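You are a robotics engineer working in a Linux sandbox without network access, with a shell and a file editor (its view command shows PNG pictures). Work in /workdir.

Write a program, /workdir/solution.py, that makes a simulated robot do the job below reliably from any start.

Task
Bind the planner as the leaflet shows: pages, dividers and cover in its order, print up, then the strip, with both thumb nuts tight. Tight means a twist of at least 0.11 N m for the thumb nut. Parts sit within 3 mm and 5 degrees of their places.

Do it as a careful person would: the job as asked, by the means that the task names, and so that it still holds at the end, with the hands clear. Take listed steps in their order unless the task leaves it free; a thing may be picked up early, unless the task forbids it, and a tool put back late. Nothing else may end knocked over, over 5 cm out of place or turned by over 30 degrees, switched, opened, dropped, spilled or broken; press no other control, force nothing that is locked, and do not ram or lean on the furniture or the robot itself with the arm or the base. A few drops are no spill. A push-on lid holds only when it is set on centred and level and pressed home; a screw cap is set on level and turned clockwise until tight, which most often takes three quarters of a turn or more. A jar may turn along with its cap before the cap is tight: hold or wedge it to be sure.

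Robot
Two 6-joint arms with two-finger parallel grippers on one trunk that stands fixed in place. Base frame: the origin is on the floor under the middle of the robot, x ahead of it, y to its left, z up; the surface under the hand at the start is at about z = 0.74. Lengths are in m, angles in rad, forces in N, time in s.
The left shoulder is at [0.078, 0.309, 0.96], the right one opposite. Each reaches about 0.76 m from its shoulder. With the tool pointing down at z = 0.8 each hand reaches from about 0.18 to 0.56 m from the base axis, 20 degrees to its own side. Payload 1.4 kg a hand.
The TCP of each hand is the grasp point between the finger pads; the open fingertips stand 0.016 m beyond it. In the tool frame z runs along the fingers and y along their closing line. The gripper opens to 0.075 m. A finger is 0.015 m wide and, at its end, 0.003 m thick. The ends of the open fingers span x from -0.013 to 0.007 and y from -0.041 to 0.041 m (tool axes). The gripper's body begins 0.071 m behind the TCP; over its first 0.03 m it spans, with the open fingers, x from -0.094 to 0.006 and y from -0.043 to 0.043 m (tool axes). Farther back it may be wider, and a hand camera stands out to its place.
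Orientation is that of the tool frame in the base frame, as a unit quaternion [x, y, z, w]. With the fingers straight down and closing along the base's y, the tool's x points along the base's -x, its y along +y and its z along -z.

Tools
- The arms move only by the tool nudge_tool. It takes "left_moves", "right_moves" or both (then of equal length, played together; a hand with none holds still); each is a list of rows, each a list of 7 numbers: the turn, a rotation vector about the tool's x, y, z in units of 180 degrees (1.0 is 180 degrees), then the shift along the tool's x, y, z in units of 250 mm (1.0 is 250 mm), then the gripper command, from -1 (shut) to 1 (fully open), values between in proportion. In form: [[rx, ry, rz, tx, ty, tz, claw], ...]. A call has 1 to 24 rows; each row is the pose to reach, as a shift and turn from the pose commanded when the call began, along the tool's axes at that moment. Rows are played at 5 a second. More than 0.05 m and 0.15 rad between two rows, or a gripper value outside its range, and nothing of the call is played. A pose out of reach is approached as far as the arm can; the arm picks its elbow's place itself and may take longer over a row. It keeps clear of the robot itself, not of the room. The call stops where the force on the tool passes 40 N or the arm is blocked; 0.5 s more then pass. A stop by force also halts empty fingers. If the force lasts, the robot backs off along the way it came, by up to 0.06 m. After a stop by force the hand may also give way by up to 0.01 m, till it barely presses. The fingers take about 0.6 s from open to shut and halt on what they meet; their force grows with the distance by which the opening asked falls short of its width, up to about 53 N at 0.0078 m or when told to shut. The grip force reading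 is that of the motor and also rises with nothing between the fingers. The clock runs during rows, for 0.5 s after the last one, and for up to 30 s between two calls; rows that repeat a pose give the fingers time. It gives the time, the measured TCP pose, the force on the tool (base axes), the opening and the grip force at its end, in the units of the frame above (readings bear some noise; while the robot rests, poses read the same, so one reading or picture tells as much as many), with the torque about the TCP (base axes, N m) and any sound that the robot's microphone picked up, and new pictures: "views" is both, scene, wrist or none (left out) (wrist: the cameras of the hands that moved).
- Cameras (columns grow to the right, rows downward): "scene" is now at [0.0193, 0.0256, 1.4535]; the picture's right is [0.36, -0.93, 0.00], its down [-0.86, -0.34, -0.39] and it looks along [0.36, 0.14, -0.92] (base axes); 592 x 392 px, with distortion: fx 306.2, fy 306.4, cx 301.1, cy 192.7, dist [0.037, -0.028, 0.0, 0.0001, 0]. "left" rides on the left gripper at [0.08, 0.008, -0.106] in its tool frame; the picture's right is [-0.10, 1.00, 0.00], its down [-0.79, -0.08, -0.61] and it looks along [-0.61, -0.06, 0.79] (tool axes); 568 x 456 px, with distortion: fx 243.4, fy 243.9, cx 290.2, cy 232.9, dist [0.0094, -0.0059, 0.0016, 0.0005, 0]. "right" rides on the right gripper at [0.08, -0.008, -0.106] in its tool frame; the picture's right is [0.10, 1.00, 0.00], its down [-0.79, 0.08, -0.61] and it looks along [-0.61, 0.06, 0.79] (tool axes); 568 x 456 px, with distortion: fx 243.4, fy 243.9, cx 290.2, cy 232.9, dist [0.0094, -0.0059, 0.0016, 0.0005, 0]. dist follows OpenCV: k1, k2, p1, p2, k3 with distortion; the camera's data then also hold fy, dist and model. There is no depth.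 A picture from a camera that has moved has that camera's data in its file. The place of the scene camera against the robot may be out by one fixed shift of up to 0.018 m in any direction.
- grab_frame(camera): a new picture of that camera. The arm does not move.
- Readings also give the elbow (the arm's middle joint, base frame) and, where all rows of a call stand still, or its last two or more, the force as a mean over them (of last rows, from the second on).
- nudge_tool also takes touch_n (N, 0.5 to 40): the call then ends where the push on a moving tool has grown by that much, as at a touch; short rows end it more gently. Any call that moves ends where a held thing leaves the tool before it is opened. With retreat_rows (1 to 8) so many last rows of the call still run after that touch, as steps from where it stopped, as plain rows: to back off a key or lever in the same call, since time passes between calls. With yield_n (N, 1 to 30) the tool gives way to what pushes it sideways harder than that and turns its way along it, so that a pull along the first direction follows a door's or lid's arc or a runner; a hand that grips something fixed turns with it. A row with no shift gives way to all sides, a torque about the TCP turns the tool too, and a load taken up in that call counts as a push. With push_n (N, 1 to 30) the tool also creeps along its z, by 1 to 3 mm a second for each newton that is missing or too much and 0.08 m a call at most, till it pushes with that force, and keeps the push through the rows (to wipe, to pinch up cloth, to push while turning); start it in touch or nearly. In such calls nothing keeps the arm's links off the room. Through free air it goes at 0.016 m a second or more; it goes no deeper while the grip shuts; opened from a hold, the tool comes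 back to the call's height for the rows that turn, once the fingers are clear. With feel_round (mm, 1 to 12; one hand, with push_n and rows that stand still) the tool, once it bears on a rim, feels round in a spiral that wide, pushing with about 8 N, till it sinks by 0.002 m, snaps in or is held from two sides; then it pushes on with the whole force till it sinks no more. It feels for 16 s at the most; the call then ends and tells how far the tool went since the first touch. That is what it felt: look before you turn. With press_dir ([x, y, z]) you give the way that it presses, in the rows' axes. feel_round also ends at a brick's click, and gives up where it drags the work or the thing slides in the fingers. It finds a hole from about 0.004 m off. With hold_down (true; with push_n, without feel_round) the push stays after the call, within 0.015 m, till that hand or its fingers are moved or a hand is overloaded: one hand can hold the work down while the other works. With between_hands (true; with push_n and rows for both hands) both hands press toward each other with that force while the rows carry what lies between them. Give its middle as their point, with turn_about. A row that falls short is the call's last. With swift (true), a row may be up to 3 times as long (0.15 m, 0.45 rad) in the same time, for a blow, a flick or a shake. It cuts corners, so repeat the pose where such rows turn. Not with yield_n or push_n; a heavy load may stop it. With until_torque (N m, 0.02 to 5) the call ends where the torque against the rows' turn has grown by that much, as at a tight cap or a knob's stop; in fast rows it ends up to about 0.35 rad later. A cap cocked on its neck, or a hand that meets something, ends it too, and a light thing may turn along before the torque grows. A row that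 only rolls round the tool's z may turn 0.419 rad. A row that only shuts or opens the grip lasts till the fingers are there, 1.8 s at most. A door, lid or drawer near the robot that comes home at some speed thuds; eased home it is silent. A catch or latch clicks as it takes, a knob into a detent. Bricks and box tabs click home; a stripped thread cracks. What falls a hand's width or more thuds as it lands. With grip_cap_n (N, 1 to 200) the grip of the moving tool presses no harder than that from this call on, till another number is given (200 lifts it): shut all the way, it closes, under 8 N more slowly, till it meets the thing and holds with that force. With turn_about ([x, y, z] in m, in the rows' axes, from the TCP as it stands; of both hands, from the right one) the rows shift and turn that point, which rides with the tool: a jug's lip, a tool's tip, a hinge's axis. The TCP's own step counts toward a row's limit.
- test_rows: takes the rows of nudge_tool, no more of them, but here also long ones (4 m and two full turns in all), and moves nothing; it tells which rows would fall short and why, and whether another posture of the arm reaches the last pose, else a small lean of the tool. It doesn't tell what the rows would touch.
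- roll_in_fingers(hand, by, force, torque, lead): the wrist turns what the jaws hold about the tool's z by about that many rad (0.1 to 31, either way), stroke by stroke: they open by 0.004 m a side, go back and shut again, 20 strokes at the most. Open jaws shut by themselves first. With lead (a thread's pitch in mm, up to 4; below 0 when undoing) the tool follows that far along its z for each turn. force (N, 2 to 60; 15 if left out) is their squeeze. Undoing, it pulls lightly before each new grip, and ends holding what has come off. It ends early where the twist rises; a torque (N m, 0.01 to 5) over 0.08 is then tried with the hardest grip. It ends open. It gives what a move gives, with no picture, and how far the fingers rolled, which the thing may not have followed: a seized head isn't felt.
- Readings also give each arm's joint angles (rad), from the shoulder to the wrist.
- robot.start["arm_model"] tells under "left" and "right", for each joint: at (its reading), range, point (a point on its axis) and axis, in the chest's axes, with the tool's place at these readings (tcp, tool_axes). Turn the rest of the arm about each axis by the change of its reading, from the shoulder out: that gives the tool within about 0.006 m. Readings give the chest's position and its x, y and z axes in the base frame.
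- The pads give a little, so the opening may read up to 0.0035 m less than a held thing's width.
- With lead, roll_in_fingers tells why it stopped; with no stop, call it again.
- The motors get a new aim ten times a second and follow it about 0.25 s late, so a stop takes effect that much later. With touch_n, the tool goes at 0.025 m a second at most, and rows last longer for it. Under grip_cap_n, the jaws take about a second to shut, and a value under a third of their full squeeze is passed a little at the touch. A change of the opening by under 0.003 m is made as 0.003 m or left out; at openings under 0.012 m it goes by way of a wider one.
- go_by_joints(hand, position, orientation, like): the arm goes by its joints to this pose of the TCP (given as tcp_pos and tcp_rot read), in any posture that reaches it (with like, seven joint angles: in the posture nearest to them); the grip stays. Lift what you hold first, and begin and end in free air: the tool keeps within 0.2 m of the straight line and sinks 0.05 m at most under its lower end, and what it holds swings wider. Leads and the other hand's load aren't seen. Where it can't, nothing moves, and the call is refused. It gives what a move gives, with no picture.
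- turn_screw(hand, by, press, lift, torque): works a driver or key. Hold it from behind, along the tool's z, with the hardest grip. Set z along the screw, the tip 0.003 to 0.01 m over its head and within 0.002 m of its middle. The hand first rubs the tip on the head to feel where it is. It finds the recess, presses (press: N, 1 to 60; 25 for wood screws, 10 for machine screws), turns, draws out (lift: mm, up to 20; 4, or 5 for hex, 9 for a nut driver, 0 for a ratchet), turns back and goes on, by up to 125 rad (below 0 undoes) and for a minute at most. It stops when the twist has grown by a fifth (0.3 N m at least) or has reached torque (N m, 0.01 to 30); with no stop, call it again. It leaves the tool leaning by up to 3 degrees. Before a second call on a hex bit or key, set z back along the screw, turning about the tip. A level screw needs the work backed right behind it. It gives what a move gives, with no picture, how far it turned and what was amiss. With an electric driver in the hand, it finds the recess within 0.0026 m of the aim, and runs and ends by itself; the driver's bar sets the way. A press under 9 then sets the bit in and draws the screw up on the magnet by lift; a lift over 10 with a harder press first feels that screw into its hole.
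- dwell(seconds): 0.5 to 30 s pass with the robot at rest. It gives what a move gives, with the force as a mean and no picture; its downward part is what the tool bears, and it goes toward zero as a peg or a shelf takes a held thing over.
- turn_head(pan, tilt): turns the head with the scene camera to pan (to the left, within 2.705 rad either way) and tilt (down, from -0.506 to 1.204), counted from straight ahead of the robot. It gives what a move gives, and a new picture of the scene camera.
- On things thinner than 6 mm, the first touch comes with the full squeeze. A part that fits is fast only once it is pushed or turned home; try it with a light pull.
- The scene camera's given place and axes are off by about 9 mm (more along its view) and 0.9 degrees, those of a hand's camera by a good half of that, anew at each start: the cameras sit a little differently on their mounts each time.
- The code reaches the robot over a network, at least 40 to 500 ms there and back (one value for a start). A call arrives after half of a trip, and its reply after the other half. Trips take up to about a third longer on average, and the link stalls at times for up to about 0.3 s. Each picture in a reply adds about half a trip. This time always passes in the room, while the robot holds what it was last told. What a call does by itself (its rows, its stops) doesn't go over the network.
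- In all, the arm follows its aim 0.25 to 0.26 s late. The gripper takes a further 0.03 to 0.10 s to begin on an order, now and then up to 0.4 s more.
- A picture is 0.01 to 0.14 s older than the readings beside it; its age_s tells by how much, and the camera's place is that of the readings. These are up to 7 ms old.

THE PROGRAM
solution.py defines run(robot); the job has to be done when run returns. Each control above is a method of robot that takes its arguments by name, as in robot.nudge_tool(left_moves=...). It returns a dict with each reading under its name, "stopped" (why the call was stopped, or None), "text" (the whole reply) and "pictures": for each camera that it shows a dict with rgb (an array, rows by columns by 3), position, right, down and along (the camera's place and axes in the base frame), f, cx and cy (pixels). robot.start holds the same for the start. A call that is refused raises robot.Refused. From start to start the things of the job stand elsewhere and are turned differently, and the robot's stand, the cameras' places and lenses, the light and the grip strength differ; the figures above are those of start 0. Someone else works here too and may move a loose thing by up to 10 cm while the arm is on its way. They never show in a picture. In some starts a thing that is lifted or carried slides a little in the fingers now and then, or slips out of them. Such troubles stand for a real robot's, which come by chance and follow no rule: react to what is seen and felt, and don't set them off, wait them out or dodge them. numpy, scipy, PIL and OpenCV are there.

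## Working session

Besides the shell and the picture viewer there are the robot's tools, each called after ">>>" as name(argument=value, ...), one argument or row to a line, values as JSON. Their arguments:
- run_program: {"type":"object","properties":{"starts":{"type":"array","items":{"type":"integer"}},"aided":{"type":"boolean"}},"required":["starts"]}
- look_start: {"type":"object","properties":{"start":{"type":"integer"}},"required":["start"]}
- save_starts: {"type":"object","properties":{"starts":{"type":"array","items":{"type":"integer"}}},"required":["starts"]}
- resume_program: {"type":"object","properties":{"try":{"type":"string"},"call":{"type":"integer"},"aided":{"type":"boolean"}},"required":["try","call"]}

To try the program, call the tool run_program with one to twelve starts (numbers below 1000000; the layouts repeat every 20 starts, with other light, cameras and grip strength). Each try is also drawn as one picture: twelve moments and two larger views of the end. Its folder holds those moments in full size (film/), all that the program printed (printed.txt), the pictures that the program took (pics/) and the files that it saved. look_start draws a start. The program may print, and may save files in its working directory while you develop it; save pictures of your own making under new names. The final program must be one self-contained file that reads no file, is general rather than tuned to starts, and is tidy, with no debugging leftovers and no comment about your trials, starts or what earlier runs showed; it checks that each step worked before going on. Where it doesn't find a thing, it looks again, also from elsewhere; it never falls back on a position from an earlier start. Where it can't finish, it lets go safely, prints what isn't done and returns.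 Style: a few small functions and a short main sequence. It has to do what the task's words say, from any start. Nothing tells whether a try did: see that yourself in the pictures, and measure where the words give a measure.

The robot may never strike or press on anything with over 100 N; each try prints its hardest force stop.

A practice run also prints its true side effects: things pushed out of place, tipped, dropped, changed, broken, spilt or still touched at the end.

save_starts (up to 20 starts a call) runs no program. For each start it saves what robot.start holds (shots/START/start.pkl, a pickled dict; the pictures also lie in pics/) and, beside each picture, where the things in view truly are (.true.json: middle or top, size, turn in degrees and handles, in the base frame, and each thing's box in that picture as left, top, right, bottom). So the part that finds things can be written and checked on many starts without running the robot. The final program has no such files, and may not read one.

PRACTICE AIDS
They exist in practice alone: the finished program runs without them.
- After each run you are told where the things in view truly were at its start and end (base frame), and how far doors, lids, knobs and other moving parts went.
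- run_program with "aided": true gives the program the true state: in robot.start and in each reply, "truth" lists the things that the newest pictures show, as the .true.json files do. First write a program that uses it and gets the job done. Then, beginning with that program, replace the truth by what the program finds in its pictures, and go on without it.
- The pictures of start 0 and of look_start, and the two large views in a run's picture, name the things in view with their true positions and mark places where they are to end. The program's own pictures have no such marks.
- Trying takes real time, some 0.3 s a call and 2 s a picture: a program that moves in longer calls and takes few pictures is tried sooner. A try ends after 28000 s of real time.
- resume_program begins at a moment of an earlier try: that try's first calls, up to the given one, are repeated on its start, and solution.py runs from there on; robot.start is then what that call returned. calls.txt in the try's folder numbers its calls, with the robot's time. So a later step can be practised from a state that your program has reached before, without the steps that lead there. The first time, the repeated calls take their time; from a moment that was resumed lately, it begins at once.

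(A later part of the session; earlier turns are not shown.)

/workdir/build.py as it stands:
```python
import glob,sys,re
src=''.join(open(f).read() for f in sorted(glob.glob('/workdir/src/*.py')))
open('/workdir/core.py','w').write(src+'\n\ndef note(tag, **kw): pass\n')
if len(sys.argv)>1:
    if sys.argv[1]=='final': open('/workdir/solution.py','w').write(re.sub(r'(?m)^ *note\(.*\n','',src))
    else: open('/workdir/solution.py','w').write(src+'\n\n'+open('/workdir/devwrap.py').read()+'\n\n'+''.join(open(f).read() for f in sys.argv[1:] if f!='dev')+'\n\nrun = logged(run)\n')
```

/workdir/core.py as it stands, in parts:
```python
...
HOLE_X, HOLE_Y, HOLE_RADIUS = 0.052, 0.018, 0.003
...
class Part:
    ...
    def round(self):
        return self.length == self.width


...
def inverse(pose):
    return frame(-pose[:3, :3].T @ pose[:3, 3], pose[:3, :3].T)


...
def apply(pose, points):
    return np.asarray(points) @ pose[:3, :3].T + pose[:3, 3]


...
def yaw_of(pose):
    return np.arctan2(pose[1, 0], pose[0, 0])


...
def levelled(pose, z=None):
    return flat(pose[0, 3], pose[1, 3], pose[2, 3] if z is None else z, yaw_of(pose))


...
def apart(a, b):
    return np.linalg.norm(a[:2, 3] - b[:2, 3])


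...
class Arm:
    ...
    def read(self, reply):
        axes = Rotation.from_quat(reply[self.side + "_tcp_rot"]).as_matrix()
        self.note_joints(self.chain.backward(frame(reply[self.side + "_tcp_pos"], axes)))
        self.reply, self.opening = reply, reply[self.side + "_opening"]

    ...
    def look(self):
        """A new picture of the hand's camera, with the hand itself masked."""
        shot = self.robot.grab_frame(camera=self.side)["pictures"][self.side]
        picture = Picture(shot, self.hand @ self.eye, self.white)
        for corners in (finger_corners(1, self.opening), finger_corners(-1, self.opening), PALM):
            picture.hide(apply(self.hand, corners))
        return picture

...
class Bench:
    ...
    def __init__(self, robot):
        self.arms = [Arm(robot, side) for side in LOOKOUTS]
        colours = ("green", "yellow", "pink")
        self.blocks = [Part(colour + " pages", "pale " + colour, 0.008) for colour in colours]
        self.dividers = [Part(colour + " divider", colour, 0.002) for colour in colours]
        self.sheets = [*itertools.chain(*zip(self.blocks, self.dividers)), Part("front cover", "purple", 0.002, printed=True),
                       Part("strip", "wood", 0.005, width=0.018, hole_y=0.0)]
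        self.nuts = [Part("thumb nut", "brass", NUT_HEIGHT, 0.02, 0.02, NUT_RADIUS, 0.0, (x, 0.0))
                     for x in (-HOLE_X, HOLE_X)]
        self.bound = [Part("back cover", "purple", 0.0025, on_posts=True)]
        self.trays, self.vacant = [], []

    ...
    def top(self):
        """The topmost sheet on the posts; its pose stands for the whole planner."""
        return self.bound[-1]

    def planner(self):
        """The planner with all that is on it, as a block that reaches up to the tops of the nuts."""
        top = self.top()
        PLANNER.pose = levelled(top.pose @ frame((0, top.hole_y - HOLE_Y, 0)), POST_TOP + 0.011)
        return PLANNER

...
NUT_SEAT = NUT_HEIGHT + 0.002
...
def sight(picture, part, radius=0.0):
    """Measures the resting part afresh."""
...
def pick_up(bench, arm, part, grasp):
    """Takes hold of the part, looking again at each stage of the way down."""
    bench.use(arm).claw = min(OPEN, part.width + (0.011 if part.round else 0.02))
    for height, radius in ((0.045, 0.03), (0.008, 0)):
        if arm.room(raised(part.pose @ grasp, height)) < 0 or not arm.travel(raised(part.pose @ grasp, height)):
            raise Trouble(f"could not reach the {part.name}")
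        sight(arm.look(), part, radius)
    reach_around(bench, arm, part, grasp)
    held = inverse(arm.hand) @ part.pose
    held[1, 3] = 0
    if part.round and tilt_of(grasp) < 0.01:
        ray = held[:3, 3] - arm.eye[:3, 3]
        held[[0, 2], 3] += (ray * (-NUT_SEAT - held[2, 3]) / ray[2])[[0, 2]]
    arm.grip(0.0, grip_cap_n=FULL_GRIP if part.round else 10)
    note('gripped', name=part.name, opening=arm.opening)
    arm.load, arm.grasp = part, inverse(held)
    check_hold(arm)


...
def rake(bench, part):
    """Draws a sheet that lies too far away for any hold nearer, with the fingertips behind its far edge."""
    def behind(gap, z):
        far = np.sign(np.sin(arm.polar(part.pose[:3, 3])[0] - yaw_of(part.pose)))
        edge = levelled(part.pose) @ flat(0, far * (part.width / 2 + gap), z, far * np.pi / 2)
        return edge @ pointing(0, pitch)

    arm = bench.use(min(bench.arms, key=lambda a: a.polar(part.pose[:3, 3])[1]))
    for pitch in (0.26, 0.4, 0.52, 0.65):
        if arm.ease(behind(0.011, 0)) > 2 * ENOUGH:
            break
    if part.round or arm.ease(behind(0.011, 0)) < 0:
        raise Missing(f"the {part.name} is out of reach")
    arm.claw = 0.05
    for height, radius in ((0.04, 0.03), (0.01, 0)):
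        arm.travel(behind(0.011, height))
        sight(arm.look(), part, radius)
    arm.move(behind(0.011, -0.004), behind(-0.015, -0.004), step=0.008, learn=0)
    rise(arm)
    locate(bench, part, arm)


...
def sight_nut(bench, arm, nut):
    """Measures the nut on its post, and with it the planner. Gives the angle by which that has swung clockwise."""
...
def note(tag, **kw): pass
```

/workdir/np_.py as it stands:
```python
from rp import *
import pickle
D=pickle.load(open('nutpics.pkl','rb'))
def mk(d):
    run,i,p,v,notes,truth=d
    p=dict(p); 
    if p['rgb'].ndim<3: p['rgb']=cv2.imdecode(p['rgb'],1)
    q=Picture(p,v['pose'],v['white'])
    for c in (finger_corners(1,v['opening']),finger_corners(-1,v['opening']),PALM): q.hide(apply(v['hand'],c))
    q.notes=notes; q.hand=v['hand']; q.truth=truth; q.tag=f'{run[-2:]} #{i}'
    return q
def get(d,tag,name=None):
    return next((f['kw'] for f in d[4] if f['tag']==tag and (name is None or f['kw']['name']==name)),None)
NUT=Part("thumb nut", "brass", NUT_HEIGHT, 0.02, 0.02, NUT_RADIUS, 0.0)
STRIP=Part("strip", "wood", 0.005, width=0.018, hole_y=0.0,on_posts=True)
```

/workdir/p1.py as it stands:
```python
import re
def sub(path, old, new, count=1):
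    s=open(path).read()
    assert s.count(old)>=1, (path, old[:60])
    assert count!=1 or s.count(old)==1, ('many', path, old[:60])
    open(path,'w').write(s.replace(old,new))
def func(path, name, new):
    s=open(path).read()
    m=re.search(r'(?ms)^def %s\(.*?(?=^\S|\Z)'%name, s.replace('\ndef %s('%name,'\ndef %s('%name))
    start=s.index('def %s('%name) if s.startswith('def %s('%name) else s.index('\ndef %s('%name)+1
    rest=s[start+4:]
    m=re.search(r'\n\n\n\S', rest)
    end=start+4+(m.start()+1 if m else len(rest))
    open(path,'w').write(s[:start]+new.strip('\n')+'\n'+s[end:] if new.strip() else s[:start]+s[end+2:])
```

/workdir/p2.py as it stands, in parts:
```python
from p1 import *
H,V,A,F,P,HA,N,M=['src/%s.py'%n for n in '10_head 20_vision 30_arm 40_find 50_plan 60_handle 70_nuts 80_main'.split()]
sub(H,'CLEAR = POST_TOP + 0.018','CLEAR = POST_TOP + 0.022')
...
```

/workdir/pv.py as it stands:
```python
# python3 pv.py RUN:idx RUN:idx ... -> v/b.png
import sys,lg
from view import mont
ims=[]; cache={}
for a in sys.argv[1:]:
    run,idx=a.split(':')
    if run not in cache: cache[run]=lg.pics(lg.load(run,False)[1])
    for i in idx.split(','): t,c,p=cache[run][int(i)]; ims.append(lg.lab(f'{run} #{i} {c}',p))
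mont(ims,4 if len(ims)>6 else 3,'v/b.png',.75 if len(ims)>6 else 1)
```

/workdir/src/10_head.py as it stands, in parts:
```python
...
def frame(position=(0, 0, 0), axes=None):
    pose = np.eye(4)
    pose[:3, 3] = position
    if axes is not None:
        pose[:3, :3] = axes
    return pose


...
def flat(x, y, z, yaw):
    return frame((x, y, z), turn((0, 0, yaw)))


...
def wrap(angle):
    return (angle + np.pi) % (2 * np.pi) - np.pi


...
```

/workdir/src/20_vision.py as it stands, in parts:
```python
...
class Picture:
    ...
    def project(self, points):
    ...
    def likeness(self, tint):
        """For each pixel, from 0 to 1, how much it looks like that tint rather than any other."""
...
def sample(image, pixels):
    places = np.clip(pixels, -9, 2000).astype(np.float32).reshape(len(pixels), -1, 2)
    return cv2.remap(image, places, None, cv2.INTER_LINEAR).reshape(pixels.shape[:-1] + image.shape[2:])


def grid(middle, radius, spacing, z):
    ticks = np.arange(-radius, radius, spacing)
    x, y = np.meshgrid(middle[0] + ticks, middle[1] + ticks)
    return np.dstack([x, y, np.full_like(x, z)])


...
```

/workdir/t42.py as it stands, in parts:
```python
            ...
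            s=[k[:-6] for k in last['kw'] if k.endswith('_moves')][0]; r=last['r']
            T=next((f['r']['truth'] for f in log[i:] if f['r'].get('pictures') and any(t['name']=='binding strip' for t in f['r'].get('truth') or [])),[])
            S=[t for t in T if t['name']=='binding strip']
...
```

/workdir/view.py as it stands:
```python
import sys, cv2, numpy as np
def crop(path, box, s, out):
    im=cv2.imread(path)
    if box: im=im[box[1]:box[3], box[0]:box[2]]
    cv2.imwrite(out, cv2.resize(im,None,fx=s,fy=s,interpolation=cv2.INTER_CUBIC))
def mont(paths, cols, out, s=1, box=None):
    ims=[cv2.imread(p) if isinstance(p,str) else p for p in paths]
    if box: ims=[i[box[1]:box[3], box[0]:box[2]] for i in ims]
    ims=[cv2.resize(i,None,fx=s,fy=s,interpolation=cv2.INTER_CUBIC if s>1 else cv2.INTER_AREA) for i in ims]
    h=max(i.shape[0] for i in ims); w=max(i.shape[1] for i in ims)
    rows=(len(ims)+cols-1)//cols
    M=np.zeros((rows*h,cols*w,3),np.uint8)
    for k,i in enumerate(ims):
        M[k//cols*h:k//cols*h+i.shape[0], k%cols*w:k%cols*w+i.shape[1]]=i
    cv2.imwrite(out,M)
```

```bash
cd /workdir; cat > p4.py <<'EOF'
from p1 import *
H,V,A,F,P,HA,N,M=['src/%s.py'%n for n in '10_head 20_vision 30_arm 40_find 50_plan 60_handle 70_nuts 80_main'.split()]
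sub(HA,'''        ray = held[:3, 3] - arm.eye[:3, 3]
        held[[0, 2], 3] += (ray * (-NUT_SEAT - held[2, 3]) / ray[2])[[0, 2]]
''','''        held[2, 3] = -NUT_SEAT
''')
sub(HA,'behind(-0.015, -0.004)','behind(-0.016, -0.004)')
EOF
python3 p4.py; python3 build.py; cat rp.py; cat > t51.py <<'EOF'
# sight_nut offline on cached hover pictures
from np_ import *
import core,time
notes=[]
core.note=lambda tag,**kw: notes.append((tag,kw))
class A: pass
class B: pass
out=[]; prev=None
for d in D:
    s=get(d,'sight','thumb nut'); t=get(d,'strip')
    if not s or not t: continue
    q=mk(d); a=A(); a.look=lambda:q; b=B()
    strip=replace(STRIP); b.top=lambda:strip
    T=[x for x in d[5] if x['name']=='binding strip']
    if not T: continue
    T=T[0]
    if prev is None or prev[0]!=d[0] or apart(prev[1],s['was'])>.05: prev=(d[0],s['was'],t['pose'])
    strip.pose=levelled(prev[2],.78)
    nut=replace(NUT,on_posts=True,pose=s['was']); nut.post=(np.copysign(HOLE_X,apply(inverse(t['pose']),s['pose'][:3,3])[0]),0.)
    notes.clear(); t0=time.time()
    try: sw=sight_nut(b,a,nut)
    except Trouble as e: print(q.tag,e,[(k,round(v['share'],2)) for k,v in notes]); continue
    err=(np.degrees(yaw_of(strip.pose))-T['yaw']+90)%180-90
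    n=notes[-1][1]
    out.append((err,n['share'],notes[0][1]['share'],(nut.pose[2,3]-.74)*1e3))
    if abs(sw)>.05 or abs(err)>4 or n['share']<.6 or abs(n['rough']-n['swing'])>.15: print(q.tag,'swing %.2f rough %.2f err %.1f share %.2f old %.2f'%(sw,n['rough'],err,n['share'],t['share']))
    prev=(d[0],s['was'],strip.pose)
out=np.array(out); print(len(out),np.percentile(out,[0,5,50,95,100],axis=0).round(2),time.time()-t0)
EOF
python3 t51.py
```

```text
# rebuild Pictures of a run: pic(run, idx) ; overlay(picture, part, pose)
from core import *; import core, lg
from view import mont
np.set_printoptions(precision=3, suppress=True, linewidth=180)
_c={}
class R:
    Refused=ValueError
    def go_by_joints(s,**k): raise ValueError
def load(run):
    if run not in _c:
        st,log=lg.load(run,False); rb=R(); rb.start=st
        if 'left' not in (st.get('pictures') or {}) or 'right' not in st['pictures']: st['pictures']={c:p for e in log[:2] for c,p in e['r']['pictures'].items()}
        b=Bench(rb); A={a.side:a for a in b.arms}; P=[]
        states=[e for e in log if e.get('tag')=='state']
        if states:
            for a,d in zip(b.arms,states[0]['kw']['bench']['arms']):
                for k in ('offsets','base','white','eye'): setattr(a,k,d[k])
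        for i,e in enumerate(log):
            if e['call']=='note': continue
            for a in b.arms:
                if a.side+'_tcp_pos' in e['r']: a.read(e['r'])
            for c,p in (e['r'].get('pictures') or {}).items():
                a=A.get(c)
                v=e.get('view') or (a and dict(pose=a.hand@a.eye,white=a.white,hand=a.hand,opening=a.opening,side=c))
                notes=[]
                for f in log[i+1:]:
                    if f['call']!='note': break
                    notes.append(f)
                P.append((p,v,notes,e['r'].get('truth')))
        _c[run]=(b,P,log)
    return _c[run]
def pic(run,i):
    p,v,notes,truth=load(run)[1][i]
    if p['rgb'].ndim<3: p['rgb']=cv2.imdecode(p['rgb'],1)
    q=Picture(p,v['pose'],v['white'])
    for c in (finger_corners(1,v['opening']),finger_corners(-1,v['opening']),PALM): q.hide(apply(v['hand'],c))
    q.notes=notes; q.hand=v['hand']; q.truth=truth; q.tag=f'{run} #{i}'
    return q
def part_named(run,name,on_posts=False):
    b=load(run)[0]; p=[p for p in b.bound+b.sheets+b.nuts if p.name==name][0]; p.on_posts=on_posts or name=='back cover'; return p
def overlay(q,items,s=1,image=None,box=None):
    im=np.uint8(np.clip(q.rgb[...,::-1] if image is None else np.dstack([image*255]*3),0,255))
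    im=cv2.resize(im,None,fx=s,fy=s,interpolation=cv2.INTER_CUBIC)
    for (part,pose),col in zip(items,[(0,0,255),(255,255,0),(0,255,0),(255,0,255)]):
        pts=np.vstack([rim(part)[0]]+([] if part.round else [hole_rims(part)[0]]))
        for u in q.project(apply(pose,pts)): cv2.circle(im,tuple(np.int32(((u+.5)*s-.5)*16)),int(8*s**.5),col,-1,cv2.LINE_AA,4)
    if box: im=im[int(box[1]*s):int(box[3]*s),int(box[0]*s):int(box[2]*s)].copy()
    cv2.putText(im,q.tag,(5,16),0,.5,(0,0,255),1)
    return im
def replay_sight(run,i,k=0):
    q=pic(run,i); n=[f for f in q.notes if f['tag']=='sight'][k]['kw']; p=part_named(run,n['name'])
    return [overlay(q,[(p,n['was']),(p,n['pose'])]),overlay(q,[],image=q.likeness(p.tint))]
if __name__=='__main__':
    import sys
    ims=[]
    for a in sys.argv[1:]:
        run,idx=a.split(':')
        for i in idx.split(','): ims+=replay_sight(run,int(i))
    mont(ims,4,'v/b.png',.75)
27 #266 swing -0.05 rough -0.04 err -0.4 share 0.90 old 0.90
27 #272 swing 0.21 rough 0.24 err 0.1 share 0.95 old 0.32
29 #246 swing 0.15 rough 0.16 err -0.8 share 0.96 old 0.96
31 #165 could not make out the planner [('sight', np.float64(0.84)), ('strip', np.float64(0.3))]
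31 #167 could not make out the planner [('sight', np.float64(0.86)), ('strip', np.float64(0.18))]
31 #169 could not make out the planner [('sight', np.float64(0.82)), ('strip', np.float64(0.13))]
31 #171 could not make out the planner [('sight', np.float64(0.8)), ('strip', np.float64(0.19))]
31 #173 could not make out the planner [('sight', np.float64(0.82)), ('strip', np.float64(0.12))]
31 #175 could not make out the planner [('sight', np.float64(0.82)), ('strip', np.float64(0.19))]
31 #177 could not make out the planner [('sight', np.float64(0.88)), ('strip', np.float64(0.3))]
31 #179 could not make out the planner [('sight', np.float64(0.83)), ('strip', np.float64(0.18))]
31 #181 could not make out the planner [('sight', np.float64(0.84)), ('strip', np.float64(0.19))]
31 #183 could not make out the planner [('sight', np.float64(0.89)), ('strip', np.float64(0.24))]
31 #186 could not make out the planner [('sight', np.float64(0.98)), ('strip', np.float64(0.24))]
31 #188 could not make out the planner [('sight', np.float64(0.97)), ('strip', np.float64(0.24))]
31 #190 could not make out the planner [('sight', np.float64(0.97)), ('strip', np.float64(0.2))]
31 #192 could not make out the planner [('sight', np.float64(0.98)), ('strip', np.float64(0.23))]
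31 #194 could not make out the planner [('sight', np.float64(0.97)), ('strip', np.float64(0.21))]
31 #196 could not make out the planner [('sight', np.float64(0.9)), ('strip', np.float64(0.25))]
31 #198 swing -0.47 rough -0.40 err -36.7 share 0.48 old 0.15
31 #200 could not make out the planner [('sight', np.float64(0.92)), ('strip', np.float64(0.41))]
31 #202 swing -0.49 rough -0.40 err -7.9 share 0.45 old 0.12
31 #204 swing -0.14 rough -0.12 err 0.0 share 0.74 old 0.13
31 #206 swing 0.10 rough 0.12 err 0.4 share 0.83 old 0.14
31 #208 swing 0.53 rough 0.52 err 0.0 share 0.89 old 0.42
31 #210 swing 0.37 rough 0.36 err -0.3 share 0.58 old 0.66
31 #268 swing 0.06 rough 0.04 err -0.4 share 0.77 old 0.73
31 #271 swing 0.06 rough 0.04 err -0.9 share 0.96 old 0.71
31 #277 swing 0.45 rough 0.44 err 0.3 share 0.88 old 0.20
32 #199 could not make out the planner [('sight', 1.0), ('strip', np.float64(0.26))]
32 #202 could not make out the planner [('sight', 1.0), ('strip', np.float64(0.23))]
32 #204 could not make out the planner [('sight', 1.0), ('strip', np.float64(0.21))]
32 #206 could not make out the planner [('sight', 1.0), ('strip', np.float64(0.23))]
32 #208 could not make out the planner [('sight', 1.0), ('strip', np.float64(0.24))]
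32 #210 could not make out the planner [('sight', np.float64(0.98)), ('strip', np.float64(0.25))]
32 #212 could not make out the planner [('sight', 1.0), ('strip', np.float64(0.21))]
32 #214 could not make out the planner [('sight', 1.0), ('strip', np.float64(0.21))]
32 #216 could not make out the planner [('sight', 1.0), ('strip', np.float64(0.19))]
32 #218 could not make out the planner [('sight', 1.0), ('strip', np.float64(0.23))]
32 #220 could not make out the planner [('sight', 1.0), ('strip', np.float64(0.24))]
32 #223 could not make out the planner [('sight', np.float64(0.96)), ('strip', np.float64(0.23))]
32 #225 could not make out the planner [('sight', 1.0), ('strip', np.float64(0.21))]
32 #227 could not make out the planner [('sight', 1.0), ('strip', np.float64(0.21))]
32 #229 could not make out the planner [('sight', 1.0), ('strip', np.float64(0.28))]
32 #231 could not make out the planner [('sight', 1.0), ('strip', np.float64(0.29))]
36 #239 swing 0.15 rough 0.16 err -0.1 share 0.92 old 0.92
36 #241 swing 0.08 rough 0.08 err -0.8 share 1.00 old 0.97
36 #259 swing 0.00 rough 0.00 err 0.1 share 0.50 old 0.48
36 #261 swing 0.01 rough 0.00 err -0.5 share 0.47 old 0.67
36 #263 swing 0.01 rough 0.00 err -0.2 share 0.49 old 0.50
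36 #265 swing 0.01 rough 0.00 err -0.6 share 0.50 old 0.49
36 #267 could not make out the planner [('sight', 1.0), ('strip', np.float64(0.44))]
36 #269 swing 0.04 rough 0.04 err -1.0 share 0.54 old 0.50
36 #271 swing -0.00 rough 0.00 err 0.2 share 0.48 old 0.46
36 #273 swing 0.01 rough 0.00 err -0.4 share 0.47 old 0.60
36 #275 swing 0.01 rough 0.00 err 0.1 share 0.52 old 0.53
36 #277 swing 0.01 rough 0.00 err -0.4 share 0.52 old 0.58
36 #279 swing 0.01 rough 0.00 err -0.3 share 0.55 old 0.64
36 #281 swing 0.01 rough 0.00 err 0.1 share 0.58 old 0.65
36 #283 swing 0.03 rough 0.00 err -0.5 share 0.59 old 0.67
39 #185 swing 0.61 rough 0.60 err -0.1 share 0.85 old 0.44
39 #187 swing 0.29 rough 0.32 err -0.6 share 0.93 old 0.26
188 [[-36.67   0.45   0.78  49.2 ]
 [ -1.13   0.53   0.89  52.51]
 [ -0.25   0.91   1.    55.04]
 [  0.54   1.     1.    58.64]
 [  1.7    1.02   1.    59.78]] 0.7003891468048096
```

```bash
cd /workdir; rm -f v/b.png; python3 pv.py 037_start31:162,163,164,165 037_start32:196,197,198,199; python3 tr.py 037_start31 pull twist trouble | head -12 | cut -c1-200
```

```text
400#150 twist angle=1 turned=0.568 sunk=0.0221 stopped=stopped in row 9 (left hand): the torque grew by the amount  || [0.258, 0.144] z785 rel 194 strip 150
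403#152 pull share=0.739 stayed=4.25 hung=5.75
418#156 twist angle=1 turned=0.684 sunk=-0.288 stopped=stopped in row 10 (left hand): the torque grew by the amount || [0.253, 0.143] z785 rel 153 strip -176
421#158 pull share=0.524 stayed=4.37 hung=6.7
436#162 twist angle=1 turned=0.996 sunk=1.34 stopped= || [0.25, 0.137] z785 rel 96 strip -138
439#164 pull share=0.136 stayed=2.65 hung=12.2
453#166 twist angle=2.7 turned=3.69 sunk=2.38 stopped= || [0.245, 0.14] z785 rel 295 strip -139
466#168 twist angle=2.6 turned=6.28 sunk=1.04 stopped= || [0.245, 0.139] z784 rel 148 strip -140
479#170 twist angle=2.6 turned=8.87 sunk=1.01 stopped= || [0.244, 0.139] z784 rel 0 strip -141
492#172 twist angle=2.5 turned=11.4 sunk=1.27 stopped= || [0.243, 0.138] z784 rel 217 strip -141
505#174 twist angle=2.5 turned=13.9 sunk=1.08 stopped= || [0.243, 0.137] z784 rel 71 strip -141
518#176 twist angle=2.5 turned=16.3 sunk=1.56 stopped= || [0.242, 0.138] z783 rel 286 strip -142
```

View /workdir/v/b.png

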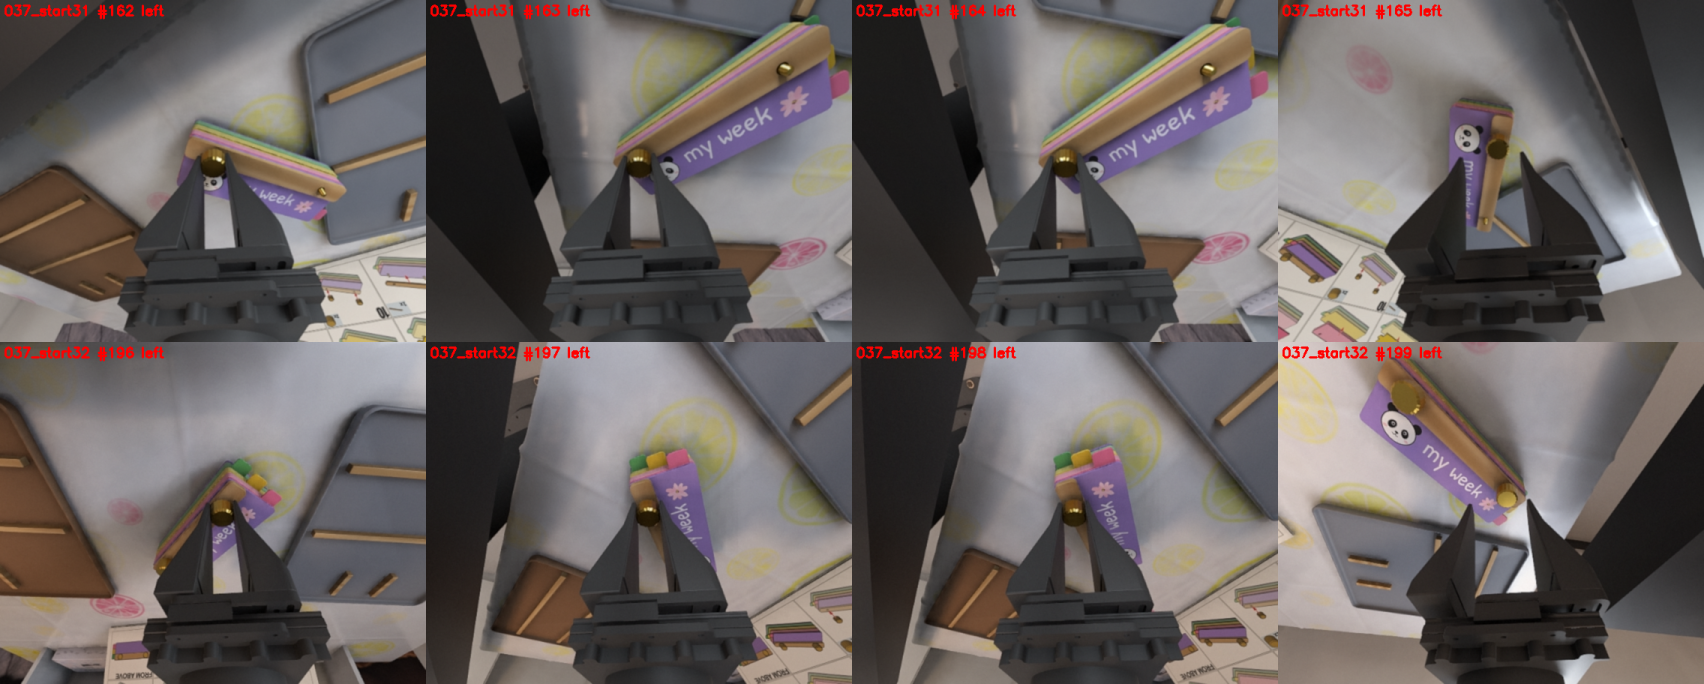

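```bash
cd /workdir; cat > p5.py <<'EOF'
from p1 import *
H,V,A,F,P,HA,N,M=['src/%s.py'%n for n in '10_head 20_vision 30_arm 40_find 50_plan 60_handle 70_nuts 80_main'.split()]
func(N,'sight_nut','''
def sight_nut(bench, arm, nut):
    """Measures the nut on its post, and with it the planner. Gives the angle by which that has swung clockwise."""
    def purple(pose):
        pixels = picture.project(apply(pose, cover))
        return ((sample(picture.likeness("purple"), pixels) - 0.5) * sample(picture.free, pixels)).sum()

    picture, strip = arm.look(), bench.top()
    sight(picture, nut, 0.025)
    cover = grid((0.01, 0.01), 0.5, 0.02, -strip.thick) * (0.15, 0.037, 1) - (0, 0.0275, 0)
    before, middle = yaw_of(strip.pose), frame((-nut.post[0], -nut.post[1], 0))
    strip.pose = max((flat(*nut.pose[:2, 3], strip.pose[2, 3], yaw) @ middle for yaw in np.radians(range(360))), key=purple)
    note('strip', pose=strip.pose, swing=wrap(before - yaw_of(strip.pose)), score=purple(strip.pose))
    return wrap(before - yaw_of(strip.pose))
''')
EOF
python3 p5.py; python3 build.py; python3 - <<'EOF'
s=open('/workdir/t51.py').read()
s=s.replace("out.append((err,n['share'],","out.append((err,n['score'],").replace("    if abs(sw)>.05 or abs(err)>4 or n['share']<.6 or abs(n['rough']-n['swing'])>.15: print(q.tag,'swing %.2f rough %.2f err %.1f share %.2f old %.2f'%(sw,n['rough'],err,n['share'],t['share']))","    if abs(sw)>.05 or abs(err)>3: print(q.tag,'swing %.2f err %.1f score %.0f'%(sw,err,n['score']))")
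open('/workdir/t51.py','w').write(s)
EOF
python3 t51.py
```

```text
27 #266 swing -0.05 err -0.0 score 461
27 #272 swing 0.21 err 0.0 score 381
29 #246 swing 0.16 err -1.0 score 528
31 #165 swing -1.14 err 1.0 score 238
31 #206 swing 0.10 err -2.0 score 54
31 #208 swing 0.51 err -1.0 score 419
31 #210 swing 0.37 err -1.0 score 408
31 #268 swing 0.05 err -1.0 score 358
31 #271 swing 0.05 err -1.0 score 346
31 #277 swing 0.45 err 0.0 score 515
32 #199 swing -0.92 err -1.0 score 362
32 #227 swing 0.07 err 0.0 score 189
32 #229 swing 0.10 err -1.0 score 192
36 #239 swing 0.16 err -1.0 score 399
36 #241 swing 0.09 err -2.0 score 323
36 #291 swing 0.05 err -1.0 score 333
39 #185 swing 0.65 err -2.0 score 96
39 #187 swing 0.26 err -1.0 score 70
222 [[ -2.    53.71   0.78  49.2 ]
 [ -2.    95.68   0.88  52.54]
 [ -1.   355.15   1.    55.19]
 [  1.   555.31   1.    59.38]
 [  1.   588.46   1.    62.76]] 0.9337320327758789
```

```bash
cd /workdir; python3 build.py dev; python3 -c "import solution"; cp -r src src_038
```

```text
(no output)
```

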